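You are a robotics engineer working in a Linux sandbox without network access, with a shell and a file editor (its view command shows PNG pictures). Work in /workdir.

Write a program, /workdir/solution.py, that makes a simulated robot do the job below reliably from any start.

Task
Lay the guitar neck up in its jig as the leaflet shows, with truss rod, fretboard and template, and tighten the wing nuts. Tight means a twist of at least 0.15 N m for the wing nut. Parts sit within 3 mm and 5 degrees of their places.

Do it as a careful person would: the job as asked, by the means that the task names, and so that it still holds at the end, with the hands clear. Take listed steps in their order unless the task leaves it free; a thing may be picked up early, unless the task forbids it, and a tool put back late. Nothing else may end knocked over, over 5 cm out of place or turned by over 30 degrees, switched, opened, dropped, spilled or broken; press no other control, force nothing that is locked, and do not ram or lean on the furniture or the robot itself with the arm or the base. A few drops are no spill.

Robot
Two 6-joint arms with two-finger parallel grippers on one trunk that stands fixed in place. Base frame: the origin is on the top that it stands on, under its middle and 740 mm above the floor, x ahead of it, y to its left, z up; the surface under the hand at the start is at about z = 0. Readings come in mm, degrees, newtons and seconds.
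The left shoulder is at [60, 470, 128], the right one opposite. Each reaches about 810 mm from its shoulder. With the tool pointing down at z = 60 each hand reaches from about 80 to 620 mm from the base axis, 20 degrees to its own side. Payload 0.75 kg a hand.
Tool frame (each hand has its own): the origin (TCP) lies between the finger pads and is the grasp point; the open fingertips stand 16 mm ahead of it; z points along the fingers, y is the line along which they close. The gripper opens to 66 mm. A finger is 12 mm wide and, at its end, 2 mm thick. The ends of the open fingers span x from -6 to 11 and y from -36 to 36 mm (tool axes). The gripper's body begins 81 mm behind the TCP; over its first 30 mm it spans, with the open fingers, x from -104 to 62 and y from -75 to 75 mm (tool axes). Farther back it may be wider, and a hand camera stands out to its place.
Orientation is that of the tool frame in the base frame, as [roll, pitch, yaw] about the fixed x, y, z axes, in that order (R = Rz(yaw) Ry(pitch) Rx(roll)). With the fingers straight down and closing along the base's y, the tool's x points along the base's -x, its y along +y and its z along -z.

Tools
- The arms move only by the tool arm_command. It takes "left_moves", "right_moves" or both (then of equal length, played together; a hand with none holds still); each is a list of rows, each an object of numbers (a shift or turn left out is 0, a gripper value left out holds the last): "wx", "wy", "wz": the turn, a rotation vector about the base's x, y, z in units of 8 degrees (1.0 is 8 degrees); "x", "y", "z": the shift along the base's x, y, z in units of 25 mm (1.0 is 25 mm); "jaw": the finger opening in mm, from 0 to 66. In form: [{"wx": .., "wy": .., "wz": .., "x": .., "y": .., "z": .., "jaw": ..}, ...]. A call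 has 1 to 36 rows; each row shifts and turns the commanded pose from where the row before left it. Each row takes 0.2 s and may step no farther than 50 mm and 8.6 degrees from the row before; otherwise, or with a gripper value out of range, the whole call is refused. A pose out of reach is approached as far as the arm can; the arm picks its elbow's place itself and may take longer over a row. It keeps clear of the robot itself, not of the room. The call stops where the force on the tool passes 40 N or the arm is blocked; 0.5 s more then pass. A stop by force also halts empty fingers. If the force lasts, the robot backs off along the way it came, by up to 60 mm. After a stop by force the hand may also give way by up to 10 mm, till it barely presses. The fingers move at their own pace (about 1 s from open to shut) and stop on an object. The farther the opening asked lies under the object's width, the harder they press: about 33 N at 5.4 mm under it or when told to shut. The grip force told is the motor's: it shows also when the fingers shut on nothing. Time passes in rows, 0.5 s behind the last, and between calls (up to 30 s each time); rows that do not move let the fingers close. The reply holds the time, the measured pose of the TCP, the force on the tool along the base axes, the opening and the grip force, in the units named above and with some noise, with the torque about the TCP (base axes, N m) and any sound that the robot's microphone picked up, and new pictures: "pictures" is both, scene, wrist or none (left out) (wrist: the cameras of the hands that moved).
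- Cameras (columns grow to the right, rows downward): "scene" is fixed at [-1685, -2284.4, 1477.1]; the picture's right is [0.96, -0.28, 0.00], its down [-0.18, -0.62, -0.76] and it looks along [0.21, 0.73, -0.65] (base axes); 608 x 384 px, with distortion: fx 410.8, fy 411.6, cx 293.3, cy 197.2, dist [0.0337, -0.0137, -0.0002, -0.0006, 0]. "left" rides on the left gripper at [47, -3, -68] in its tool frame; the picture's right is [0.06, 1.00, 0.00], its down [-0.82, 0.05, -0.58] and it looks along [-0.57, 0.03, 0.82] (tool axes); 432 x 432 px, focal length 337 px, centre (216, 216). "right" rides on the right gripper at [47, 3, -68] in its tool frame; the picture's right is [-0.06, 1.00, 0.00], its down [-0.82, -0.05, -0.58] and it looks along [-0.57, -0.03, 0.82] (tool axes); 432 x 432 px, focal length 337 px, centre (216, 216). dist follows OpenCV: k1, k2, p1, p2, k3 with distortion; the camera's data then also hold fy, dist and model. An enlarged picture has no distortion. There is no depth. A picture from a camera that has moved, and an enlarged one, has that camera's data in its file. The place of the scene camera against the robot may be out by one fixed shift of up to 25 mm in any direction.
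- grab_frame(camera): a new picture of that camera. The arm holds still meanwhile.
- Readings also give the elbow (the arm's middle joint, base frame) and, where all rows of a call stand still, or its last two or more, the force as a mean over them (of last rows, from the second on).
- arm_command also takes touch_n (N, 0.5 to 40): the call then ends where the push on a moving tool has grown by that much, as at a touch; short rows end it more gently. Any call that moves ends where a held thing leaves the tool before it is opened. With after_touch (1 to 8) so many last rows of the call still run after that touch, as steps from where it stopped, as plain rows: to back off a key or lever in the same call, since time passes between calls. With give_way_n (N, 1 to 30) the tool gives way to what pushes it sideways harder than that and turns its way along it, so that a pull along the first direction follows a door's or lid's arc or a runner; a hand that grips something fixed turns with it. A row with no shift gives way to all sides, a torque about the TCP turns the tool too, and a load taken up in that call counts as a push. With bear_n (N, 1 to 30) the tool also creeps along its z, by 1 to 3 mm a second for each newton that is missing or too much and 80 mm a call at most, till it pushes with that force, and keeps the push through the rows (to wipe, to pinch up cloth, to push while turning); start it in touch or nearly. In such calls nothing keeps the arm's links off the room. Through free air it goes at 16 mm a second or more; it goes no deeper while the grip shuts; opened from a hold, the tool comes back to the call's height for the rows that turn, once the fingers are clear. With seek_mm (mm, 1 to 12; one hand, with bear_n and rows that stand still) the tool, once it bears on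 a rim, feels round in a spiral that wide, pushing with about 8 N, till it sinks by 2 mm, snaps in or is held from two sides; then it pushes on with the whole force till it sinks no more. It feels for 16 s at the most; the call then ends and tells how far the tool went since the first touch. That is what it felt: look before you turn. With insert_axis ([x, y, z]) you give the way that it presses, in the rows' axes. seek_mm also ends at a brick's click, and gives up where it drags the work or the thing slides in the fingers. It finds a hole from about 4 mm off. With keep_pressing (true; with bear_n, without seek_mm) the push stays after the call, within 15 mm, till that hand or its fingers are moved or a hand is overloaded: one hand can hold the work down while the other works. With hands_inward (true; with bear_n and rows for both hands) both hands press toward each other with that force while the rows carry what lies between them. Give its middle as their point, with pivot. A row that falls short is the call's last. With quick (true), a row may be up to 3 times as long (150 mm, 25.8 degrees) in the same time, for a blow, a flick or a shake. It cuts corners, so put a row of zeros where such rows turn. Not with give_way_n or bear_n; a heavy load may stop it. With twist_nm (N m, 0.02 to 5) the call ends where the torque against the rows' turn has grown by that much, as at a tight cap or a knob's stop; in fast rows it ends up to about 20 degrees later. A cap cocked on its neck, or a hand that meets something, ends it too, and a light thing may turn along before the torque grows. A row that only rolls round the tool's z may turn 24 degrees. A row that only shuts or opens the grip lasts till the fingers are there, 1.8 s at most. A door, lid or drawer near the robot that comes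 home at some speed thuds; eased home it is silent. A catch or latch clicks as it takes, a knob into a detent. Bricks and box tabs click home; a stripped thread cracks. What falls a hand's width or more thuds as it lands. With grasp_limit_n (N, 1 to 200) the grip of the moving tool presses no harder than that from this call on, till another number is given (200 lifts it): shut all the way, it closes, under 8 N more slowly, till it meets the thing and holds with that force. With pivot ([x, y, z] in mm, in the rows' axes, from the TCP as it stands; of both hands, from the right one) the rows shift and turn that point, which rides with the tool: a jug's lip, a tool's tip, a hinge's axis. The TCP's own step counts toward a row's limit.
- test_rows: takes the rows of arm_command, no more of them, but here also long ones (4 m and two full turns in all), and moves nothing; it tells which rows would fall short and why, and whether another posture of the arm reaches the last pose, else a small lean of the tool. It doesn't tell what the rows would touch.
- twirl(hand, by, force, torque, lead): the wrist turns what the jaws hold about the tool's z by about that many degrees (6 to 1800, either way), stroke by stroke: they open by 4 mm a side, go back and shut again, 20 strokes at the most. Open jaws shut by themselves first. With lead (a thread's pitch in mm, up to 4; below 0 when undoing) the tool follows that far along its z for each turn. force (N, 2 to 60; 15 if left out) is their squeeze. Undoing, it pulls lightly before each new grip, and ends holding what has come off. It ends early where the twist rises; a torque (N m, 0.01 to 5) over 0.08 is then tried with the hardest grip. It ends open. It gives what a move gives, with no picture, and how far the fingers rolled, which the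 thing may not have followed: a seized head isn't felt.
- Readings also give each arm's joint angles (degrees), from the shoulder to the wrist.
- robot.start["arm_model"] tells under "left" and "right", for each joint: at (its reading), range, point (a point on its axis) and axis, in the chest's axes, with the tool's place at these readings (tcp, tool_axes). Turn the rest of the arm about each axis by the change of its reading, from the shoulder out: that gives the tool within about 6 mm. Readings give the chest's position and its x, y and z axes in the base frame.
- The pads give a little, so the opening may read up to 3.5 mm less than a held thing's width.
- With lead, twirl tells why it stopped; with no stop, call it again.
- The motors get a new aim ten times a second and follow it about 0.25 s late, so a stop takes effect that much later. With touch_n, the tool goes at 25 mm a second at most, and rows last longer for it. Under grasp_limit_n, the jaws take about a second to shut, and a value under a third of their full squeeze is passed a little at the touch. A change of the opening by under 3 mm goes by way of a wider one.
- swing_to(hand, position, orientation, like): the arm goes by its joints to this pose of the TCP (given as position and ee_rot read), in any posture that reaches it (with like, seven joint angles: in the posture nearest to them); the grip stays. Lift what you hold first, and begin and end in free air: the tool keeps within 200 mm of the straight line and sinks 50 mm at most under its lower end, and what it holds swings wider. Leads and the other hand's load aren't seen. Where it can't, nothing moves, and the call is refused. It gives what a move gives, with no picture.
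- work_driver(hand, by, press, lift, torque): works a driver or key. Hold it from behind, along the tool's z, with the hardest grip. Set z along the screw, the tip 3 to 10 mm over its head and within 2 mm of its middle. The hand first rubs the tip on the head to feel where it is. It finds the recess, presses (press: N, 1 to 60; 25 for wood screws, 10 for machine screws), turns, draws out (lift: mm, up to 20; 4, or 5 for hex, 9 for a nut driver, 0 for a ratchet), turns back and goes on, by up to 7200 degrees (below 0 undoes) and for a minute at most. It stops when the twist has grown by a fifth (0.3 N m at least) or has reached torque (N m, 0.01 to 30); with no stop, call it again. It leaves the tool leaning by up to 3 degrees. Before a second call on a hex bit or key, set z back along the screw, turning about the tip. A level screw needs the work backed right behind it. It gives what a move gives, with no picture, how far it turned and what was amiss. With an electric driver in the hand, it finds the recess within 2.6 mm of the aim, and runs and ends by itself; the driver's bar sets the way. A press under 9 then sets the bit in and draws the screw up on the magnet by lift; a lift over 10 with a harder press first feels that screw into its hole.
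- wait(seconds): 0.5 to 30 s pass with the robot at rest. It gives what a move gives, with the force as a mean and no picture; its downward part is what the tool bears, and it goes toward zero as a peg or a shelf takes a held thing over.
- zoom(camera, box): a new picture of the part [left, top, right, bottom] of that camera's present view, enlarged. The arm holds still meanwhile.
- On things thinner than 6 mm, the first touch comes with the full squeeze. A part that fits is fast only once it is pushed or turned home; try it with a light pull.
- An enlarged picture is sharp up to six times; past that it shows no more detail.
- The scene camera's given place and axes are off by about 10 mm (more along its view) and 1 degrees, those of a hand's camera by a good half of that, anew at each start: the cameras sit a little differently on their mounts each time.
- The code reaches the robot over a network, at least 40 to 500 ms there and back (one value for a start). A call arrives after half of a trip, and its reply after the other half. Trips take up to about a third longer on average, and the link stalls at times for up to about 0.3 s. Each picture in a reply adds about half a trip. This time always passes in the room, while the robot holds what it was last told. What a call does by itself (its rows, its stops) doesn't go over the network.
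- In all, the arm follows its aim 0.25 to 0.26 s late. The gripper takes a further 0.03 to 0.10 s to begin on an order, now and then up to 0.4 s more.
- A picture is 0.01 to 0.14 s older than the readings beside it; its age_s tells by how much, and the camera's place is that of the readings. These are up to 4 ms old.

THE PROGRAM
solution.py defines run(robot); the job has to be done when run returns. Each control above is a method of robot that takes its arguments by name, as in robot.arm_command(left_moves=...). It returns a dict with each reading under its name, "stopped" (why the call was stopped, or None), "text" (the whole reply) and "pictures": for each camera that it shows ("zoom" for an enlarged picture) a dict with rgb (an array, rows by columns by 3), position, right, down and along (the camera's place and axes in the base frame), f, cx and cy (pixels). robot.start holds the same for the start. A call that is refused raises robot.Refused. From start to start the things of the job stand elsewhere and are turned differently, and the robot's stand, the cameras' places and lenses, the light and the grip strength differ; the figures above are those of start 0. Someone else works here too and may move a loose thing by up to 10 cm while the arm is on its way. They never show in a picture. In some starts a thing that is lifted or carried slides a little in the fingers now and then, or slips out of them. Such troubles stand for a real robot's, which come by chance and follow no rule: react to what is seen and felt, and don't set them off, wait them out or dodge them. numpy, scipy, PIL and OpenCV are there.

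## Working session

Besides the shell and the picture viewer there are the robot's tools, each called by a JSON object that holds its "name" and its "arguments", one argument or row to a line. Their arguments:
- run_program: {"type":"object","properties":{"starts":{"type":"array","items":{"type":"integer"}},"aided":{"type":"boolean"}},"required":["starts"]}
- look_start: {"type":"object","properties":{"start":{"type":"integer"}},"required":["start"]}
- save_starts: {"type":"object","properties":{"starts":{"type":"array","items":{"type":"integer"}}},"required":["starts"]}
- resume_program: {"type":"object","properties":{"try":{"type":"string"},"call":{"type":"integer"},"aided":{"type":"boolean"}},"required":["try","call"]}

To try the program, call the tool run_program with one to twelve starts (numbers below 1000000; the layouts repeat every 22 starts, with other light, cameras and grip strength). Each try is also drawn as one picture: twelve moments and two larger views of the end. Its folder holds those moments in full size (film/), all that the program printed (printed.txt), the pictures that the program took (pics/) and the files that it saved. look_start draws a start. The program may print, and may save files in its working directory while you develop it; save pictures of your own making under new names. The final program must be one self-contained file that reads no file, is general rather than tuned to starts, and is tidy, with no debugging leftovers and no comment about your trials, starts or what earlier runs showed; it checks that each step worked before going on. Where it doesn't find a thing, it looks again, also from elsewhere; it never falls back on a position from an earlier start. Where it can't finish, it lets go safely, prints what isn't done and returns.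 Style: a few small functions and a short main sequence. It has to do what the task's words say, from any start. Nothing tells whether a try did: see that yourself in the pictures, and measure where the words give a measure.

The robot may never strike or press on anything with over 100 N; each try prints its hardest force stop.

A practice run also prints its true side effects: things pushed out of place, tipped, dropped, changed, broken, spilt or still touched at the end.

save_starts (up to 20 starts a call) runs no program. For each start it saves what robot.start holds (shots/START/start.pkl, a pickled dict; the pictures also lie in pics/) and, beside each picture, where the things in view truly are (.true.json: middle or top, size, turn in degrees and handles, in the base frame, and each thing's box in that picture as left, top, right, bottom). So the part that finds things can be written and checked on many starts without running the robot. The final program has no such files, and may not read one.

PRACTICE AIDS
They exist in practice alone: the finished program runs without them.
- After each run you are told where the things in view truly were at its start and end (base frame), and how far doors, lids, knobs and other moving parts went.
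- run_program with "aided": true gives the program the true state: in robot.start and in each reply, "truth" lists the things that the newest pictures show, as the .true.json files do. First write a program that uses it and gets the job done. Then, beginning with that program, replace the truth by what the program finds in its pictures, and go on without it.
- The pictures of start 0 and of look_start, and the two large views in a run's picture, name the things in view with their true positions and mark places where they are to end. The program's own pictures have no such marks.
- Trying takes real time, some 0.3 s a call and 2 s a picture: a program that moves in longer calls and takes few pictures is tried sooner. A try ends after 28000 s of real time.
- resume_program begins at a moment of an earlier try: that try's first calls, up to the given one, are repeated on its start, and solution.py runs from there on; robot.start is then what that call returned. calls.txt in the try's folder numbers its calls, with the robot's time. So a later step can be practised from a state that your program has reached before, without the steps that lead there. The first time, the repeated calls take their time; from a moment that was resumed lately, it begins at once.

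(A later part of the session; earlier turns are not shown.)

```bash
cd /workdir && ls && wc -l src/* && cat build.sh && cat src/a_geometry* src/b_shapes*
```

```text
__pycache__
build.sh
dev
e1.py
e2.py
e3.py
e4.py
e5.py
e6.py
e7.py
ed.py
lk.py
mont.py
ov.py
pics
rep.sh
runs
sh.sh
shots
solution.py
src
src_bak_013
src_bak_014
src_bak_017
src_bak_018
src_bak_019
src_bak_020
src_bak_023
src_bak_024
src_bak_026
src_bak_027
src_bak_029
src_bak_031
start0
tab.py
  142 src/a_geometry.py
  267 src/b_shapes.py
  265 src/c_vision.py
  185 src/d_world.py
  291 src/e_arm.py
  184 src/f_find.py
  196 src/g_take.py
  267 src/h_place.py
  103 src/i_nuts.py
   60 src/j_main.py
 1960 total
#!/bin/bash
# usage: build.sh [extra dev files]
cd /workdir; python3 - "$@" <<'P'
import glob,sys
parts=[open(f).read().strip('\n') for f in sorted(glob.glob('src/[a-z]_*.py'))+sys.argv[1:]]
open('solution.py','w').write('\n\n\n'.join(parts)+'\n')
P
python3 -m py_compile solution.py && wc -l solution.py
"""Lays a guitar neck up in its jig.

The hand cameras match edge models of the parts. One Kalman filter holds the places of the parts, on the bench
or in a hand, together with the errors of the arms' readings and of the cameras' mounts. Lengths are in mm.
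"""
import copy
from collections import namedtuple
from contextlib import suppress
from itertools import product

import cv2
import numpy as np
from scipy.linalg import block_diag, eigvalsh
from scipy.spatial import ConvexHull
from scipy.spatial.transform import Rotation

inv, norm = np.linalg.inv, np.linalg.norm
SIDE = {'left': 1, 'right': -1}
OTHER = {'left': 'right', 'right': 'left'}


class Trouble(Exception):
    """A step cannot be finished."""


class Mishap(Exception):
    """A part is not where or how it should be; the step is worth another try."""


class Slipped(Mishap):
    """A part is no longer in the fingers as it was taken."""


def expect(condition, complaint):
    if not condition:
        raise Mishap(complaint)


# ---------------------------------------------------------------- poses and kinematics

def rot(axes, degrees):
    return Rotation.from_euler(axes, degrees, degrees=True).as_matrix()


def pose(position, turn=np.eye(3)):
    T = np.eye(4)
    T[:3, :3], T[:3, 3] = turn, position
    return T


def flat(x, y, z, yaw=0):
    return pose([x, y, z], rot('z', yaw))


def raised(T, height):
    return flat(0, 0, height) @ T


def yaw_of(T):
    return np.degrees(np.arctan2(T[1, 0], T[0, 0]))


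def tilt_of(T):
    return np.degrees(np.arccos(np.clip(T[2, 2], -1, 1)))


def apply(T, points):
    return np.asarray(points, float) @ T[:3, :3].T + T[:3, 3]


def moved(T, twist):
    """T shifted by twist[:3] and turned about its own origin by the rotation vector twist[3:]."""
    return pose(T[:3, 3] + twist[:3], cv2.Rodrigues(np.array(twist[3:6], float))[0] @ T[:3, :3])


def twist_to(T, start):
    return np.r_[T[:3, 3] - start[:3, 3], Rotation.from_matrix(T[:3, :3] @ start[:3, :3].T).as_rotvec()]


def lever(A, B):
    """Turns a twist about the origin of A into the same twist about the origin of B."""
    L = np.eye(6)
    L[:3, 3:] = np.cross(np.eye(3), B[:3, 3] - A[:3, 3]).T
    return L


def spread(shift, turn):
    """Standard deviations of a twist, from mm and degrees."""
    return np.r_[np.broadcast_to(shift, 3), np.radians(np.broadcast_to(turn, 3))]


DOWN = pose([0, 0, 0], np.diag([-1., 1, -1]))
JOINTS = [0, 1, 3, 4, 5, 6]


class Chain:
    """Kinematics of one arm, in degrees."""

    def __init__(self, start, hand):
        model, chest = start['arm_model'][hand], np.array(start['chest position'])
        self.home, self.limits, self.points, axes = (np.array(model[key], float)[JOINTS]
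                                                     for key in ('at', 'range', 'point', 'axis'))
        self.points += chest
        self.axes = axes / norm(axes, axis=1, keepdims=True)
        self.tool = pose(model['tcp'] + chest, Rotation.from_matrix(np.transpose(model['tool_axes'])).as_matrix())

    def forward(self, q):
        """The tool's pose and its twist per degree of each joint."""
        T, axes, points = np.eye(4), [], []
        for axis, point, angle in zip(self.axes, self.points, np.radians(q - self.home)):
            axes.append(T[:3, :3] @ axis)
            points.append(apply(T, point))
            R = cv2.Rodrigues(axis * angle)[0]
            T = T @ pose(point - R @ point, R)
        T = T @ self.tool
        return T, np.radians(np.hstack([np.cross(axes, T[:3, 3] - points), axes]).T)

    def guess(self, T):
        q = np.r_[self.home[0], 15, 90, 0, 75, 0]
        now, then = (X[:3, 3] - 200 * X[:3, 2] - self.points[0] for X in (self.tool, T))
        q[0] += np.degrees(np.arctan2(np.cross(now, then) @ self.axes[0], now[:2] @ then[:2]))
        F, J = self.forward(q)
        q[5] = yaw_of(inv(F) @ T) * np.sign(J[3:, 5] @ F[:3, 2])
        return q

    def inverse(self, T, seed=None):
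        """Joint angles for a pose, and by how many mm they miss it."""
        q = self.guess(T) if seed is None else np.array(seed, float)
        weights = np.r_[1, 1, 1, 200, 200, 200]
        for _ in range(30):
            F, J = self.forward(q)
            miss, J = twist_to(T, F) * weights, J * weights[:, None]
            if norm(miss) < .01:
                break
            step = np.linalg.solve(J.T @ J + .01 * np.eye(6), J.T @ miss)
            q += step * min(1, 20 / abs(step).max())
            q[:5] = np.clip(q[:5], *self.limits[:5].T)
        if seed is None:
            q[5] = (q[5] + 180) % 360 - 180
        return q, norm(miss)


# ---------------------------------------------------------------- what the parts look like

# Mean and spread of log(red / green), log(blue / green) and log brightness, all against the bench.
COLOURS = dict(
    bench=([0, 0, 0], [.04, .04, .25]), wood=([.2, -.2, 0], [.035, .045, .25]),
    pine=([.255, -.31, -.05], [.035, .055, .25]), maple=([.13, -.13, .33], [.04, .05, .17]),
    red=([.62, -.05, -.15], [.17, .08, .3]), teal=([-.2, .06, .08], [.06, .04, .25]),
    blue=([-.2, .5, -.33], [.18, .15, .3]), brown=([.22, -.05, -.45], [.06, .05, .22]),
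    white=([.04, .04, .42], [.04, .04, .17]), orange=([.44, -.65, -.1], [.07, .14, .3]),
    brass=([.3, -.95, -.3], [.17, .45, .7]), steel=([0, .03, 0], [.08, .12, .8]),
    black=([.03, .03, -1.5], [.1, .12, .45]))
COLOUR = {name: k for k, name in enumerate(COLOURS)}
COLOUR_MEAN, COLOUR_SPREAD = np.float32(list(COLOURS.values())).transpose(1, 0, 2)
SHINE = np.array([dict(steel=1, brass=.4).get(name, 0) for name in COLOURS])     # how far any edge may be theirs
RIM, CREASE, HOLE, ROUND = range(4)


def rectangle(x, y, length, width):
    return [(x + i * length / 2, y + j * width / 2) for i, j in ((-1, -1), (1, -1), (1, 1), (-1, 1))]


def circle(x, y, radius, corners=16):
    return [(x + radius * np.cos(a), y + radius * np.sin(a)) for a in np.arange(corners) * 2 * np.pi / corners]


class Shape:
    """Edge points, coloured spots and convex solids of a part. Its origin lies in its underside."""

    def __init__(self):
        self.edges = np.zeros((0, 14))    # point, outward, tangent, way to the opposite edge, colour, kind
        self.spots = np.zeros((0, 5))     # point, colour, weight (below 0: must not have that colour)
        self.solids = []
        self.swell = 0                    # by how many mm mirroring may shift all edges inward or outward

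    def line(self, a, b, outward, colour, kind=RIM, depth=(0, 0, 0)):
        a, b = np.array(a, float), np.array(b, float)
        count = max(1, int(norm(b - a) / 1.5 - .77))
        rest = np.r_[outward, (b - a) / norm(b - a), depth, COLOUR[colour], kind]
        rows = np.c_[np.linspace(a, b, count + 2)[1:-1], np.tile(rest, (count, 1))]
        self.edges = np.vstack([self.edges, rows])

    def outline(self, corners, z, colour, kind=RIM, depth=0, skip=(), frame=np.eye(3)):
        corners = np.c_[corners, np.full(len(corners), z)] @ frame.T
        for k, (a, b) in enumerate(zip(corners, np.roll(corners, -1, 0))):
            if k not in skip:
                outward = np.cross(b - a, frame[:, 2]) / norm(b - a) * (-1 if kind == HOLE else 1)
                self.line(a, b, outward, colour, kind, frame[:, 2] * depth)

    def solid(self, corners, low, high, frame=np.eye(3)):
        self.hull(np.array([(*corner, z) for corner in corners for z in (low, high)]) @ frame.T)

    def hull(self, points):
        self.solids.append(np.unique(ConvexHull(points).equations.round(5), axis=0))

    def slab(self, corners, low, high, colour, skip=()):
        """A flat piece that is told by its upper edges."""
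        self.outline(corners, high, colour, CREASE, low - high, skip)

    def lump(self, corners, low, high, colour, skip=(), frame=np.eye(3)):
        """A piece that is told by its silhouette."""
        self.outline(corners, high, colour, RIM, low - high, skip, frame)
        self.outline(corners, low, colour, RIM, high - low, skip, frame)
        self.solid(corners, low, high, frame)

    def cylinder(self, a, b, radius, colour):
        for side in (radius, -radius):
            self.line(a, b, (0, 0, 0), colour, ROUND, (side, 0, 0))

    def paint(self, points, colour, weight=1):
        self.spots = np.vstack([self.spots, [(*point, COLOUR[colour], weight) for point in points]])

    def paint_rims(self, colour, count, inside=3, outside=6, weight=1):
        """Spots just inside and outside the upper edges of that colour."""
        rows = self.edges[(self.edges[:, 12] == COLOUR[colour]) & (self.edges[:, 13] < HOLE) & (self.edges[:, 11] <= 0)]
        rows = rows[np.linspace(0, len(rows) - 1, count).astype(int)]
        self.paint(rows[:, :3] - inside * rows[:, 3:6], colour, weight)
        self.paint(rows[:, :3] + outside * rows[:, 3:6], colour, -.7 * weight)


JIG_TOP, NECK_THICK, HEAD_THICK, BOARD_THICK, BAR_THICK, BLOCK_THICK, REST_TOP = 17.8, 21.8, 15.8, 6, 16, 18, 12
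STUD_TOP, PIN_LENGTH = 74.5, 26
STUDS = [(-205, 46), (-205, -46), (-5, 46), (-5, -46)]
PIN_HOLES = [(-302.5, 16), (82.5, -14)]
PEGS = [(165.5, 0), (243.5, 10)]
NECK_X, BOARD_X, TEMPLATE_X = 2.4, -93, 229.5
INLAYS = [(199, 222, 19, -14.9), (131.35, 151.7, 19.6, -15.6), (71.1, 89.6, 20.4, -17.2), (17.6, 34, 20.9, -17.7),
          (-30.2, -15.5, 21.4, -18.2), (-92.2, -79.9, 21.9, -18.6), (-144.4, -134, 22.4, -19.5),
          (-174.3, -165.25, 22.6, -19), (-201.1, -193, 22.9, -19.4)]
TEMPLATE = [(-86, -23), (-74, -23.7), (-40, -35.8), (24, -18.6), (78.5, -1.2), (86.2, 10.6), (72, 23), (22, 24.8),
            (-28, 30.7), (-46, 34.2), (-64, 26.2), (-86, 23.2)]
WING = [(7, 2), (12, 5), (17, 13.5), (16.5, 18), (11.5, 18), (5, 10)]
HUB = (7.1, 9.9, 3.1)


def jig_shape():
    s = Shape()
    s.slab(rectangle(0, 0, 699.8, 124.4), 0, JIG_TOP - .8, 'wood')
    s.solid(rectangle(0, 0, 699.8, 124.4), 0, JIG_TOP)
    stops = [(338.5, 0, 15.6, 40), (-335.9, 0, 19.8, 40)]
    stops += [(x, y * side, 30, width) for x, y, width in ((-290.1, 37.3, 15.5), (100, 35.4, 18.8)) for side in (1, -1)]
    for stop in stops:
        s.lump(rectangle(*stop), JIG_TOP, JIG_TOP + 8.3, 'red')
    for x, y in STUDS:
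        s.cylinder((x, y, JIG_TOP + 6), (x, y, STUD_TOP - 2), 3, 'steel')
        s.outline(circle(x, y, 2.8, 10), STUD_TOP - .6, 'steel', depth=-9)
        s.outline(circle(x, y, 7), JIG_TOP + 2, 'steel', depth=-2)
    s.paint_rims('wood', 70)
    s.paint_rims('red', 30, 5, 7, 2)
    return s


def neck_shape():
    s = Shape()
    shaft = [(-327.5, -28.9), (142.5, -24.45), (142.5, 24.45), (-327.5, 28.9)]
    head = [(142.5, -24.45), (167.4, -42), (327.5, -42), (327.5, 42), (167.4, 42), (142.5, 24.45)]
    s.slab(shaft, 0, NECK_THICK, 'maple')
    s.slab(head, 0, HEAD_THICK, 'teal', skip=[5])
    s.solid(shaft, 0, NECK_THICK)
    s.solid(head, 0, HEAD_THICK)
    slot = [(-309.2, 5.3), (-282.1, 5.3), (-282.1, 3.65), (123.5, 3.65)]
    s.outline([(x, -y) for x, y in slot] + slot[::-1], NECK_THICK, 'maple', HOLE)
    for x, y in PIN_HOLES:
        s.outline(circle(x, y, 3.33), NECK_THICK, 'maple', HOLE)
    for x, y in PEGS:
        s.cylinder((x, y, HEAD_THICK + 1), (x, y, 25), 3, 'steel')
        s.outline(circle(x, y, 3, 10), 25, 'steel', depth=-9)
    s.paint_rims('maple', 50, 5)
    s.paint_rims('teal', 30, 5)
    return s


def rod_shape():
    s = Shape()
    s.lump(rectangle(12, 0, 404, 5.6), 0, 8.6, 'blue', skip=[3])
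    s.outline(rectangle(0, 4.3, 5.6, 8.6), 214, 'blue', depth=-24, skip=[0, 2], frame=rot('xz', [90, 90]))
    s.cylinder((-213, 0, 4.5), (-191, 0, 4.5), 4.4, 'brass')
    s.outline(circle(0, 4.5, 4.4), -214, 'brass', depth=24, frame=rot('xz', [90, 90]))
    s.paint_rims('blue', 60, 2.8, 9)
    s.paint([(x, 0, 8.6) for x in (-209, -202, -195)], 'bench', -5)
    s.paint([(x, 0, 8.6) for x in (-209, -202, -195, 220, 226)], 'blue', -3)
    s.paint([(x, 0, 8.6) for x in (-220, -226, 220, 226)], 'bench', 2)
    return s


def board_shape():
    s = Shape()
    corners = [(-232.5, -27), (232.5, -22.5), (232.5, 22.5), (-232.5, 27)]
    s.slab(corners, 0, BOARD_THICK, 'brown')
    s.solid(corners, 0, BOARD_THICK)
    for x, y in PIN_HOLES:
        s.outline(circle(x - BOARD_X, y, 3.32), BOARD_THICK, 'brown', HOLE)
    for start, end, base, tip in INLAYS:
        s.outline([(start, tip), (end, base), (start, base)], BOARD_THICK, 'white')
        s.paint([(start + (end - start) / 3, y, BOARD_THICK) for y in (7, 14)], 'white', 2)
    s.paint_rims('brown', 60)
    return s


def template_shape():
    s = Shape()
    s.slab(TEMPLATE, 0, BOARD_THICK, 'white')
    s.solid(TEMPLATE, 0, BOARD_THICK)
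    for x, y in ((-64, 0), (14, 10)):
        s.outline(circle(x, y, 6.4), BOARD_THICK, 'red')
        s.paint([(*p, BOARD_THICK) for p in circle(x, y, 4.7, 4)], 'red', 2)
    s.paint_rims('white', 50)
    return s


def bar_shape():
    s = Shape()
    s.lump(rectangle(0, 0, 24, 116), 0, BAR_THICK, 'orange')
    for y in (46, -46):
        s.outline(circle(0, y, 3.83), BAR_THICK, 'orange', HOLE)
    s.paint_rims('orange', 40, 4, 12)
    return s


def block_shape():
    s = Shape()
    s.slab(rectangle(0, 0, 32, 90), 0, BLOCK_THICK, 'pine')
    s.solid(rectangle(0, 0, 32, 90), 0, BLOCK_THICK)
    s.paint_rims('pine', 40, 4, 12)
    return s


def pin_shape(shown=PIN_LENGTH):
    """A pin, or that much of its lower end."""
    s = Shape()
    s.cylinder((0, 0, 1.5), (0, 0, shown - 1.5), 3, 'brass')
    s.outline(circle(0, 0, 2.8, 24), .9, 'brass', depth=20)
    if shown == PIN_LENGTH:
        s.outline(circle(0, 0, 2.8, 24), PIN_LENGTH - .9, 'brass', depth=-20)
        s.solid(circle(0, 0, 2.8, 8), .5, PIN_LENGTH - .5)
    else:
        s.paint([(0, 0, -7), (0, 0, -10)], 'brass', -1.5)
        s.swell = .4
    s.paint([(0, 0, z) for z in range(2, shown, 2)], 'brass')
    s.paint([(*p, z) for p in circle(0, 0, 8, 6) for z in range(4, shown, 10)], 'brass', -.4)
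    return s


def nut_shape():
    s = Shape()
    radius, height, bore = HUB
    s.lump(circle(0, 0, radius), 0, height, 'steel')
    s.outline(circle(0, 0, bore), height, 'steel', HOLE)
    for yaw in (0, 180):
        s.lump(WING, -1.75, 1.75, 'steel', skip=[len(WING) - 1], frame=rot('xz', [90, yaw]))
    s.paint([(0, 0, height - 1)], 'black', 5)
    s.paint([(*p, height) for p in circle(0, 0, 5.5, 6)], 'steel', .5)
    s.paint([(x * side, 0, z) for x, z in ((10, 10), (13, 13), (14.5, 17)) for side in (1, -1)], 'steel')
    s.paint([(x, y * side, 8) for x, y in ((-14, 13), (0, 17), (14, 13)) for side in (1, -1)], 'steel', -1)
    s.paint([(26 * side, 0, 14) for side in (1, -1)], 'steel', -1)
    s.paint([(*p, 0) for p in circle(0, 0, 28, 8)], 'bench', .4)
    return s


def finger_shape(opening):
    """Both fingers in the tool's frame, with the edges that the hand's camera sees."""
    s = Shape()
    for side in (1, -1):
        ridge_tip, ridge, tip_near, tip_far, far, root = (np.array([x, (y + opening / 2) * side, z]) for x, y, z in (
            (7.4, 2.2, 17), (14.75, 17.5, -19), (6.45, 0, 17), (-2.35, 0, 17), (-19, 4.6, -29), (20, 6, -45)))
        s.line(ridge_tip, ridge, (0, 0, 1), 'black')
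        s.line(tip_far, tip_near, (0, -side, 0), 'black')
        s.line(far, tip_far, (0, -side, 0), 'black')
        s.hull([ridge_tip, 2 * ridge - ridge_tip, tip_near, tip_far, 1.4 * far - .4 * tip_far, root])
    return s


SHAPES = dict(jig=jig_shape(), neck=neck_shape(), rod=rod_shape(), board=board_shape(), template=template_shape(),
              bar=bar_shape(), block=block_shape(), pin=pin_shape(), nut=nut_shape())
HELD_PIN = pin_shape(14)        # higher up it mirrors the fingers


def kind_of(part):
    return part.split()[0]


def tipped(kind, middle, axes, angles):
    """The pose of a part that is tipped by these angles, against the spot under its point at the height middle."""
    T = pose([0, 0, 0], rot(axes, angles)) @ flat(0, 0, -middle)
    return raised(T, -apply(T, SHAPES[kind].edges[:, :3])[:, 2].min())


# How parts lie when they have fallen over, and how they may lean and still drop upright.
FALLEN = dict(nut=[tipped('nut', 10, 'zx', angles) for angles in ((18, 90), (-18, 90), (0, 120))],
              pin=[tipped('pin', 13, 'x', 90)], rod=[tipped('rod', 4.3, 'x', 90)], bar=[tipped('bar', 8, 'y', 90)])
LEANING = dict(nut=[tipped('nut', 0, 'x', angle) for angle in (10, 20, 30, 40)], pin=[],
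               rod=[tipped('rod', 0, 'x', angle) for angle in (22, 158)], bar=[tipped('bar', 0, 'y', 42)])


def rests(part):
    """The ways in which a part can lie, upright first."""
    return [np.eye(4)] + FALLEN.get(kind_of(part), [])


def rest_of(part, T):
    return min(rests(part), key=lambda rest: tilt_of(T @ inv(rest)))


def footing(part, T):
    """The frame under a part that lies at T, with its z up whichever way the part lies."""
    return T @ inv(rest_of(part, T))
```

```bash
cd /workdir && cat src/c_vision* src/d_world*
```

```text
# ---------------------------------------------------------------- matching shapes to pictures

def log_colours(rgb):
    logs = np.log(np.float32(rgb) + 4)
    return np.dstack([logs[..., 0] - logs[..., 1], logs[..., 2] - logs[..., 1], logs.mean(-1)])


def bench_colour(images):
    """The commonest near-grey colour."""
    pixels = np.vstack([log_colours(cv2.blur(rgb, (3, 3))).reshape(-1, 3) for rgb in images])
    pixels = pixels[(pixels[:, 2] > 4.3) & (pixels[:, 2] < 5.45)]
    counts = cv2.GaussianBlur(np.histogram2d(*pixels[:, :2].T, bins=60, range=[[-.3, .3]] * 2)[0], (0, 0), 2)[:38]
    peak = np.array(np.unravel_index(counts.argmax(), counts.shape)) / 100 - .295
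    return np.float32(np.median(pixels[abs(pixels[:, :2] - peak).max(1) < .05], 0))


def misfit(seen, colours, shadow=False):
    """Squared distance of pixels from these colours. Where the picture is burnt out the hue counts less; in shadow
    the brightness does, above all for strong colours."""
    off = seen[..., :3] - COLOUR_MEAN[colours]
    slack = COLOUR_SPREAD[colours] + seen[..., 3:] @ np.float32([[.1, .03, .05], [0, .07, 0]])
    if shadow:
        slack[..., 2] += np.maximum(.2, norm(COLOUR_MEAN[colours, :2], axis=-1)) * (off[..., 2] < 0)
    return ((off / slack) ** 2).sum(-1)


class Picture:
    """A hand camera's picture, with the state of the arm that took it."""

    def __init__(self, data, hand, joints, opening, bench):
        self.hand, self.joints, self.fingers = hand, joints, finger_shape(opening)
        self.f, self.centre, self.size = data['f'], np.array([data['cx'], data['cy']]), len(data['rgb'])
        rgb = cv2.GaussianBlur(np.float32(data['rgb']), (0, 0), .6)
        burnt = np.clip(np.dstack([rgb.max(-1), rgb[..., 2]]) / 10 - 24.2, 0, 1)
        self.colours = np.dstack([log_colours(rgb) - bench, burnt])
        grey = (abs(self.colours[..., :2]).max(-1) < .04) & (abs(self.colours[..., 2]) < .5)
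        if grey.mean() > .05:
            self.colours[..., 2] -= .7 * np.median(self.colours[grey, 2])
        self.maps = {}

    def project(self, points):
        return points[..., :2] / np.maximum(points[..., 2:], 1) * self.f + self.centre

    def slopes(self, points, origin):
        """Pixels by which points move, per twist about origin."""
        shift = np.dstack([np.tile(np.eye(2), (len(points), 1, 1)), -points[:, :2] / points[:, 2:]])
        shift *= self.f / points[:, 2:, None]
        return np.dstack([shift, np.cross((points - origin)[:, None], shift)])

    def classes(self):
        """Per pixel, how much it looks like each material. Steel is told by grey detail, black by a dark dot."""
        likely = np.exp(-misfit(self.colours[..., None, :], slice(None)) / 2) / COLOUR_SPREAD.prod(1)
        likely[..., COLOUR['steel']] /= 10
        shares = likely / (likely.sum(-1, keepdims=True) + .05)
        for alike in ([COLOUR['wood'], COLOUR['pine']], [COLOUR['white'], COLOUR['maple']]):
            shares[..., alike] = shares[..., alike].sum(-1, keepdims=True)
        light = np.ascontiguousarray(self.colours[..., 2])
        detail = light - (cv2.medianBlur(np.uint8(np.clip(light * 50 + 150, 0, 255)), 41) / 50 - 3)
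        grey = np.exp(-(norm(cv2.blur(self.colours[..., :2], (5, 5)), axis=-1) / .14) ** 4)
        shares[..., COLOUR['steel']] = grey * np.clip(cv2.blur(abs(detail), (3, 3)) / .15 - .3, 0, 1)
        filled = cv2.morphologyEx(light, cv2.MORPH_CLOSE, cv2.getStructuringElement(cv2.MORPH_ELLIPSE, (17, 17)))
        shares[..., COLOUR['black']] = np.clip((filled - light) / .5 - .4, 0, 1)
        robot = cv2.morphologyEx(np.uint8(light < -.8), cv2.MORPH_OPEN, np.ones((19, 19), np.uint8))
        return np.float32((shares - .3) * (cv2.dilate(robot, np.ones((9, 9), np.uint8)) == 0)[..., None])

    def likeness(self, pixels, colours, blur=0):
        """How much the pixels look like these colours: from -0.3 to 0.7, and 0 where they cannot be seen."""
        if not self.maps:
            self.maps[0] = np.pad(self.classes(), ((1, 1), (1, 1), (0, 0)))
        if blur not in self.maps:
            self.maps = {0: self.maps[0], blur: cv2.blur(self.maps[0], (blur, blur), borderType=cv2.BORDER_REPLICATE)}
        cells = np.clip(pixels + 1, 0, self.size + 1).astype(int)
        return self.maps[blur][cells[..., 1], cells[..., 0], colours]


def solids_at(shape, T, growth=-.3):
    """A shape's solids, grown by that much, as planes in the frame in which it lies at T."""
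    return [planes @ inv(T) - [0, 0, 0, growth] for planes in shape.solids]


def hidden(points, solids):
    """Which points, in the camera's frame, lie behind a solid."""
    ends = points * (1 - 4 / norm(points, axis=1, keepdims=True))
    behind = np.zeros(len(points), bool)
    for planes in solids:
        rate = ends @ planes[:, :3].T + 1e-9
        cut = -planes[:, 3] / rate
        behind |= np.where(rate < 0, cut, 0).max(1) < np.where(rate > 0, cut, 1).min(1).clip(None, 1)
    return behind


def visible_edges(picture, shape, T, solids):
    """The shape's edge points that show when it lies at T in the camera's frame, some 4 px apart."""
    rows = shape.edges
    point, (outward, tangent, depth) = apply(T, rows[:, :3]), (rows[:, k:k + 3] @ T[:3, :3].T for k in (3, 6, 9))
    kind, colour = rows[:, 13], rows[:, 12].astype(int)
    curved = kind == ROUND
    across = np.cross(tangent[curved], point[curved])
    outward[curved] = across / norm(across, axis=1, keepdims=True) * rows[curved, 9:10]
    point[curved] += outward[curved]
    pixel = picture.project(point)
    normal = (picture.project(point + tangent / 10) - pixel)[:, ::-1] * [1, -1]
    normal *= np.sign(((picture.project(point + outward / 10) - pixel) * normal).sum(1))[:, None]
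    normal /= norm(normal, axis=1, keepdims=True) + 1e-9
    flank = ((picture.project(point + depth) - pixel) * normal).sum(1)
    shows = (flank < .7) | curved | (kind == CREASE) & (flank > 3.5)
    k = np.flatnonzero(shows & (point[:, 2] > 20) & (abs(pixel - picture.size / 2) < picture.size / 2 - 4).all(1))
    cell = np.c_[pixel[k] // 4, (np.arctan2(*normal[k].T) * 2 / np.pi + .3) % 4 // 1] @ [1, 500, 250000]
    k = k[np.unique(cell, return_index=True)[1]]
    k = k[~hidden(point[k], solids + solids_at(shape, T))]
    darker = (kind == CREASE) & (flank > 1) | (kind == HOLE)
    return pixel[k], normal[k], picture.slopes(point[k], T[:3, 3]), colour[k], darker[k]


def find_edges(picture, pixel, normal, colour, darker, reach):
    """Along each normal: how well each step of colour suits the edge, how far out it lies, and whether the part or
    its shadow is too dark there to tell."""
    steps = np.arange(-reach - 3, reach + 3.01, .5)
    grid = pixel[:, None] + normal[:, None] * steps[:, None] - .5
    along = (normal[:, ::-1] * [1, -1])[:, None]
    seen = sum(cv2.remap(picture.colours, *np.float32(grid + along * k).transpose(2, 0, 1), cv2.INTER_LINEAR,
                         borderMode=cv2.BORDER_REPLICATE) for k in (-1, 0, 1)) / 3

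    def at(values, shift):
        return values[:, 6 + shift:len(steps) - 6 + shift]

    strange, seen = misfit(seen, colour[:, None], shadow=True), seen[..., :3]
    rgb = np.exp(seen @ np.float32([[2, -1, -1], [-1, -1, 2], [3, 3, 3]]) / 3)
    slope = norm(at(rgb, 1) - at(rgb, -1), axis=-1)
    before, after = np.roll(slope, 1, 1), np.roll(slope, -1, 1)
    contrast = norm((at(seen, 3) - at(seen, -3)) * [2, 2, 1], axis=-1)
    darker = darker | (colour == COLOUR['white'])
    leaves = np.where(darker[:, None], at(seen, 4)[..., 2] < at(seen, -4)[..., 2] - .08,
                      np.clip((at(strange, 4) - at(strange, -4) - 1) / 3, SHINE[colour, None], 1))
    merit = ((slope >= before) & (slope > after)) * leaves * np.clip(contrast / .3 - .3, 0, 1)
    merit /= 1 + (np.minimum(at(strange, -4), at(strange, -6)) / 12) ** 3
    merit[:, [0, -1]] = 0
    fraction = (before - after) / 4 / np.minimum(before - 2 * slope + after, -1e-6)
    too_dark = (seen[:, :13, 2].mean(1) < -.95) | (seen[:, -10:-7, 2].mean(1) < -.75)
    return merit, steps[6:-6] + np.clip(fraction, -.3, .3), too_dark


def rough_fit(picture, shape, T, prior, solids, blur):
    """The twist, drawn from the prior, that best puts the shape's spots on their colours."""
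    points = apply(T, shape.spots[:, :3])
    shows = (points[:, 2] > 30) & ~hidden(points, solids + solids_at(shape, T))
    shows &= (abs(picture.project(points) - picture.size / 2) < .6 * picture.size).all(1)
    points, colours, weights = points[shows], shape.spots[shows, 3].astype(int), shape.spots[shows, 4]
    pixel, slopes = picture.project(points), picture.slopes(points, T[:3, 3])
    mean, cov, random = np.zeros(6), prior, np.random.default_rng(0)
    for blur in [b for b in (25, 17, 11, 7) if b <= blur] + [5, 5, 5]:
        tries = random.multivariate_normal(mean, cov, 1500, check_valid='ignore')
        score = picture.likeness(pixel + np.tensordot(tries, slopes, (1, 2)), colours, blur) @ weights
        best = tries[np.argsort((tries @ inv(prior) * tries).sum(1) / 4 - score)[:50]]
        mean, cov = best.mean(0), np.cov(best.T) * 1.5
    return mean


def edge_fit(picture, shape, T, prior, solids, twist, reach):
    """Draws a shape from that twist to the edges within reach. Gives how well it ends on them, and what fit gives."""
    twist = np.r_[twist, 0]                     # the seventh unknown is by how many px all edges seem to swell
    stiffness = block_diag(inv(prior), np.hypot(.4, shape.swell * picture.f / T[2, 3]) ** -2)
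    for reach in np.geomspace(reach, 3, 2 + int(np.log2(reach / 3))).round():
        pixel, normal, both_ways, colour, darker = visible_edges(picture, shape, moved(T, twist), solids)
        if len(pixel) < 12:
            return -1, None
        merit, offset, covered = find_edges(picture, pixel, normal, colour, darker, reach)
        slopes, rows = np.c_[np.einsum('ni,nij->nj', normal, both_ways), ~darker], np.arange(len(pixel))
        offset += (slopes[:, :6] @ twist[:6])[:, None]
        for width in np.geomspace(reach / 1.5, reach / 4, 4):
            weight = merit / (1 + ((offset - (slopes @ twist)[:, None]) / width) ** 2) ** 2
            pick = weight.argmax(1)
            matrix, vector = (slopes.T * weight[rows, pick]) @ slopes, slopes.T @ (weight * offset)[rows, pick]
            twist = np.linalg.solve(matrix + stiffness, vector)
    agree = (merit[rows, pick] > .15) & (abs(offset[rows, pick] - slopes @ twist) < 1.5)
    if (agree | ~covered).sum() < 12:
        return -1, None
    floor = 2 * np.einsum('nij,nik->jk', both_ways, both_ways) / len(pixel) + 1e-3 * np.eye(6)
    share = eigvalsh(*(slopes[k, :6].T @ slopes[k, :6] + floor for k in (agree, agree | ~covered)))[0]
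    share = min(share, agree.mean() * 2)
    swell = matrix[:6, 6] / (matrix[6, 6] + stiffness[6, 6])
    worth = agree.mean() + share / 2 - min(twist @ stiffness @ twist / 300, .5)
    return worth, (matrix[:6, :6] - np.outer(swell, matrix[6, :6]), vector[:6] - swell * vector[6], share)


def fit(picture, shape, T, prior, solids):
    """Fits a shape expected at T. Gives the information on its twist (matrix and vector) and the share of the edges
    that agree, taken in the direction where it is least; None if too little of the shape should show."""
    slopes = visible_edges(picture, shape, T, solids)[2]
    if len(slopes) < 12:
        return None
    doubt = np.sqrt(np.percentile((slopes @ prior * slopes).sum(2).max(1), 80))
    starts = [(np.zeros(6), np.clip(2.5 * doubt + 2, 4, 44))]
    if doubt > 6 and len(shape.spots):
        starts = [(np.zeros(6), 12), (rough_fit(picture, shape, T, prior, solids, doubt * 1.5), 12)]
    return max((edge_fit(picture, shape, T, prior, solids, *start) for start in starts), key=lambda end: end[0])[1]


def sweep(picture, shape, T, prior, turns, solids):
    """Tries a small shape in each of these poses against T and at every likely shift across the view. Gives the best
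    share of its edges that lie on steps of brightness, with that shift in pixels and that pose."""
    slopes = picture.slopes(T[None, :3, 3], T[:3, 3])[0]
    doubt = slopes @ prior @ slopes.T + np.eye(2)
    span = int(min(3.5 * np.sqrt(doubt.diagonal().max()), 14 * picture.f / T[2, 3]))
    shifts = np.dstack(np.meshgrid(*[np.arange(-span, span + 1)] * 2))
    light = np.ascontiguousarray(picture.colours[..., 2])
    steps = abs(np.dstack([cv2.Sobel(light, -1, 1, 0), cv2.Sobel(light, -1, 0, 1)]) @ np.float32(circle(0, 0, 1)[:8]).T)
    steps = cv2.blur(np.clip((steps - 2 * np.roll(steps, 4, -1)) / .3 - .3, 0, 1), (3, 3))
    steps, best = np.pad(steps.transpose(2, 0, 1), ((0, 0), (span, span), (span, span))), (0, None, None)
    for turn in turns:
        pixel, normal = visible_edges(picture, shape, T @ turn, solids)[:2]
        directions = np.int32(np.round(np.arctan2(normal[:, 1], normal[:, 0]) * 8 / np.pi)) % 8
        score = -(shifts @ inv(doubt) * shifts).sum(2) / 250
        for (u, v), direction in zip(np.int32(pixel), directions):
            score += steps[direction, v:v + len(score), u:u + len(score)] / max(len(pixel), 50)
        if score.max() > best[0]:
            best = score.max(), shifts.reshape(-1, 2)[score.argmax()], turn
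    return best


def mosaic(views, grid, layers):
    """For each (height, colour), a map of how well it suits the sharpest picture that far over the grid's points."""
    maps, best = {layer: np.zeros(grid.shape[:2], np.float32) for layer in layers}, np.zeros(grid.shape[:2])
    for picture, camera in views:
        for k, (z, colour) in enumerate(layers):
            points = apply(inv(camera), grid + [0, 0, z])
            pixels = picture.project(points)
            if k == 0:
                sharpness = picture.f * (camera[2, 3] - z) / norm(points, axis=-1) ** 3
                better = (sharpness > best) & (points[..., 2] > 30) & (picture.likeness(pixels, 0) != 0)
                best[better] = sharpness[better]
            maps[z, colour][better] = picture.likeness(pixels[better], int(colour), 3)
    return maps


def search(views, shape, rest, floor, area):
    """Where in the area (low x, low y, high x, high y) a shape may lie in that way on a floor, which is a height or
    a function that gives it: a list of (score, pose), best first. A full match scores about 1."""
    spots, weights = apply(rest, shape.spots[:, :3]), shape.spots[:, 4]
    weights = weights / (np.where(weights > 0, .7, -.3) @ weights)
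    radius = norm(spots[:, :2], axis=1).max()
    cell = np.clip(radius / 30, 1.5, 3.5)
    margin = int(radius / cell) + 2
    xs, ys = (np.arange(area[k] - margin * cell, area[k + 2] + margin * cell, cell) for k in (0, 1))
    grid = np.dstack(np.meshgrid(xs, ys, [0], indexing='ij'))
    grid[..., 2] = floor(grid[..., :2]) if callable(floor) else floor
    layers = list(zip(spots[:, 2].round(), shape.spots[:, 3]))
    maps = mosaic(views, grid, sorted(set(layers)))
    rows, columns = len(xs) - 2 * margin, len(ys) - 2 * margin
    best, best_yaw = np.full((rows, columns), -1.), np.zeros((rows, columns))
    for yaw in np.arange(0, 360, min(12, 130 * cell / radius)):
        score = np.zeros((rows, columns), np.float32)
        cells = np.int32(np.round(spots[:, :2] @ rot('z', yaw)[:2, :2].T / cell)) + margin
        for (i, j), layer, weight in zip(cells, layers, weights):
            cv2.scaleAdd(maps[layer][i:i + rows, j:j + columns], weight, score, score)
        best_yaw[score > best] = yaw
        best = np.maximum(best, score)
    found, apart = [], int(22 / cell)
    while len(found) < 10 and best.max() > 0:
        i, j = np.unravel_index(best.argmax(), best.shape)
        found.append((best[i, j], flat(*grid[i + margin, j + margin], best_yaw[i, j]) @ rest))
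        best[max(i - apart, 0):i + apart, max(j - apart, 0):j + apart] = 0
    return found


# ---------------------------------------------------------------- where things are

OFFSET_SPREAD = np.array([.6, 1.5, 2.5, 1.5, 2, 3])      # degrees between the joints and their readings
PLAY_SPREAD = np.array([.06, .1, .15, .15, .2, .15])     # the part of that which changes with posture and load
GOOD, SURE, FAIR = .35, .45, .28      # shares of edges that make a match: as a rule, after a wide search, of a nut


def given_mount(hand):
    return pose([47, -2.8 * SIDE[hand], -68], rot('xyz', [-35.07, 0, 90 - 3.41 * SIDE[hand]]))


class World:
    """A tree of frames (bench, hands, cameras, parts) with one covariance over all their errors."""

    def __init__(self, chains, joints):
        self.chains, self.joints = chains, joints
        self.value, self.parent, self.slot, self.cov = {}, {}, {}, np.zeros((0, 0))
        self.homes, self.misses = {}, []       # the places each part was taken from; the tool's poses at failed grips
        for hand in SIDE:
            self.put((hand, 'offset'), np.zeros(6), OFFSET_SPREAD)
            self.put((hand, 'play'), np.zeros(6), PLAY_SPREAD)
            self.put((hand, 'camera'), given_mount(hand), spread(5, .6), hand)

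    def put(self, name, value, deviations, parent=None):
        """Enters a thing, or forgets what was known of it."""
        if name not in self.slot:
            self.slot[name] = slice(len(self.cov), len(self.cov) + 6)
            self.cov = np.pad(self.cov, (0, 6))
        self.value[name], self.parent[name] = value, parent
        self.cov[self.slot[name]] = self.cov[:, self.slot[name]] = 0
        self.loosen(name, deviations)

    def loosen(self, name, deviations, axes=np.eye(3)):
        axes = block_diag(axes, axes)
        self.cov[self.slot[name], self.slot[name]] += axes * np.square(deviations) @ axes.T

    def forget(self, name):
        self.value.pop(name, None)

    def snapshot(self):
        return copy.deepcopy((self.value, self.parent, self.slot, self.cov, self.joints))

    def restore(self, snapshot):
        self.value, self.parent, self.slot, self.cov, self.joints = copy.deepcopy(snapshot)

    def parts(self):
        known = (None, *SIDE, *self.value)
        return [name for name in self.value if isinstance(name, str) and self.parent[name] in known]

    def offsets(self, hand):
        return self.value[hand, 'offset'] + self.value[hand, 'play']

    def follow(self, hand, joints):
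        """Takes new joint readings; the farther the arm went, the less of its play is still known."""
        keep, slot = np.exp(-norm(joints - self.joints[hand]) / 40 - .01), self.slot[hand, 'play']
        self.joints[hand] = joints
        self.value[hand, 'play'] *= keep
        self.cov[slot] *= keep
        self.cov[:, slot] *= keep
        self.loosen((hand, 'play'), PLAY_SPREAD * np.sqrt(1 - keep ** 2))

    def frame(self, name):
        """A thing's pose in the base frame, and its twist per error of the state."""
        slopes = np.zeros((6, len(self.cov)))
        if name is None:
            return np.eye(4), slopes
        if name in SIDE:
            T, J = self.chains[name].forward(self.joints[name] + self.offsets(name))
            slopes[:, self.slot[name, 'offset']] = slopes[:, self.slot[name, 'play']] = J
            return T, slopes
        base, slopes = self.frame(self.parent[name])
        T = base @ self.value[name]
        slopes = lever(base, T) @ slopes
        slopes[:, self.slot[name]] += block_diag(base[:3, :3], base[:3, :3])
        return T, slopes

    def relative(self, name, to):
        (T, slopes), (base, base_slopes) = self.frame(name), self.frame(to)
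        return inv(base) @ T, block_diag(base[:3, :3], base[:3, :3]).T @ (slopes - lever(base, T) @ base_slopes)

    def __getitem__(self, name):
        return self.frame(name)[0]

    def attach(self, name, parent):
        """From now on the thing moves with that parent."""
        self.value[name], slopes = self.relative(name, parent)
        self.parent[name], change = parent, np.eye(len(self.cov))
        change[self.slot[name]] = slopes
        self.cov = change @ self.cov @ change.T

    def learn(self, slopes, matrix, vector):
        gain = self.cov @ slopes.T @ inv(matrix @ slopes @ self.cov @ slopes.T + np.eye(len(matrix)))
        step = gain @ vector
        self.cov -= gain @ matrix @ slopes @ self.cov
        self.cov = (self.cov + self.cov.T) / 2
        for name, value in self.value.items():
            self.value[name] = moved(value, step[self.slot[name]]) if value.ndim == 2 else value + step[self.slot[name]]

    def assume(self, name, to, T, deviations):
        """Takes it as known that a thing lies at T against another."""
        now, slopes = self.relative(name, to)
        self.learn(slopes, np.diag(deviations ** -2.), twist_to(T, now) / deviations ** 2)

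    def shape(self, part):
        return HELD_PIN if kind_of(part) == 'pin' and self.parent[part] in SIDE else SHAPES[kind_of(part)]

    def edges(self, but):
        """The edge points of all parts but one and what it carries."""
        return np.vstack([apply(self[part], SHAPES[kind_of(part)].edges[:, :3])
                          for part in self.parts() if but not in (part, self.parent[part])])

    def top(self, points):
        """The height of the bench, or of the parts on it, at these x and y."""
        top = np.zeros(points.shape[:-1])
        for planes in (planes for part in self.parts() for planes in solids_at(SHAPES[kind_of(part)], self[part], 0)):
            up = planes[:, 2] + 1e-9
            cut = -(points @ planes[:, :2].T + planes[:, 3]) / up
            low, high = cut[..., up < 0].max(-1), cut[..., up > 0].min(-1)
            top = np.maximum(top, high * (high > low))
        return top

    def solids(self, picture, part):
        """The other things that can hide a part's edges, as planes in the camera's frame."""
        view = inv(self[picture.hand, 'camera'])
        things = {name: SHAPES[kind_of(name)] for name in self.parts() if name != part}
        things[picture.hand] = picture.fingers
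        growth = {name: 2.5 for name in self.parts() if self.parent[name] == part} | {self.parent[part]: -.8}
        return [planes for name, shape in things.items()
                for planes in solids_at(shape, view @ self[name], growth.get(name, .8))]

    def match(self, picture, name, shape, solids):
        """Learns from a shape in a picture. Gives the share of its edges found, or None if too few should show."""
        T, slopes = self.relative(name, (picture.hand, 'camera'))
        noise = np.diag(spread(.12, .04) ** 2)
        result = fit(picture, shape, T, slopes @ self.cov @ slopes.T + noise, solids)
        if result is None:
            return None
        matrix, vector, share = result
        if share > GOOD:
            damping = inv(np.eye(6) + matrix @ noise)
            self.learn(slopes, damping @ matrix, damping @ vector)
        return share

    def see(self, picture, parts=None):
        """Learns from the parts in a picture but for the nuts, the large and well-known ones first."""
        self.follow(picture.hand, picture.joints)
        parts = parts or [part for part in self.parts() if kind_of(part) != 'nut']
        parts = sorted(parts, key=lambda part: list(SHAPES).index(kind_of(part)))
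        return {part: self.match(picture, part, self.shape(part), self.solids(picture, part)) for part in parts}

    def see_again(self, pictures, part):
        """Learns from a part in earlier pictures. Gives the shares of its edges found where it should show."""
        joints = dict(self.joints)
        shares = [self.see(picture, [part])[part] for picture in pictures]
        for hand in SIDE:
            self.follow(hand, joints[hand])
        return [share for share in shares if share is not None] or [0]

    def see_nut(self, picture, nut, doubt, least=FAIR):
        """Learns where a nut is, how it is turned and, if it is loose, in what way it lies. Tells whether it shows."""
        def turns(way):
            yaws = range(-24, 25, 3) if held else range(-180, 180, 4) if tilt_of(way) else range(-88, 90, 4)
            return [inv(rest) @ flat(0, 0, 0, yaw) @ way for yaw in yaws]

        self.see(picture)
        before, held, solids = self.snapshot(), self.parent[nut] in SIDE, self.solids(picture, nut)
        rest = np.eye(4) if self.parent[nut] else rest_of(nut, self[nut])
        self.loosen(nut, doubt)
        T, slopes = self.relative(nut, (picture.hand, 'camera'))
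        prior = slopes @ self.cov @ slopes.T + np.diag(spread(0 if held else 3, 0) ** 2)
        score, shift, turn = sweep(picture, SHAPES['nut'], T, prior, turns(rest), solids)
        if score < least + .15 and not self.parent[nut]:
            other = sweep(picture, SHAPES['nut'], T, prior, sum(map(turns, rests(nut)), []), solids)
            if other[0] > max(score + .05, FAIR + .1):
                score, shift, turn = other
        if score > least:
            self.learn(picture.slopes(apply(T, [(0, 0, 10)]), T[:3, 3])[0] @ slopes, np.eye(2), shift)
            self.value[nut] = self.value[nut] @ turn
        else:
            self.restore(before)
        return score > least

    def camera_of(self, picture):
        tool = self.chains[picture.hand].forward(picture.joints + self.value[picture.hand, 'offset'])[0]
        return tool @ self.value[picture.hand, 'camera']
```

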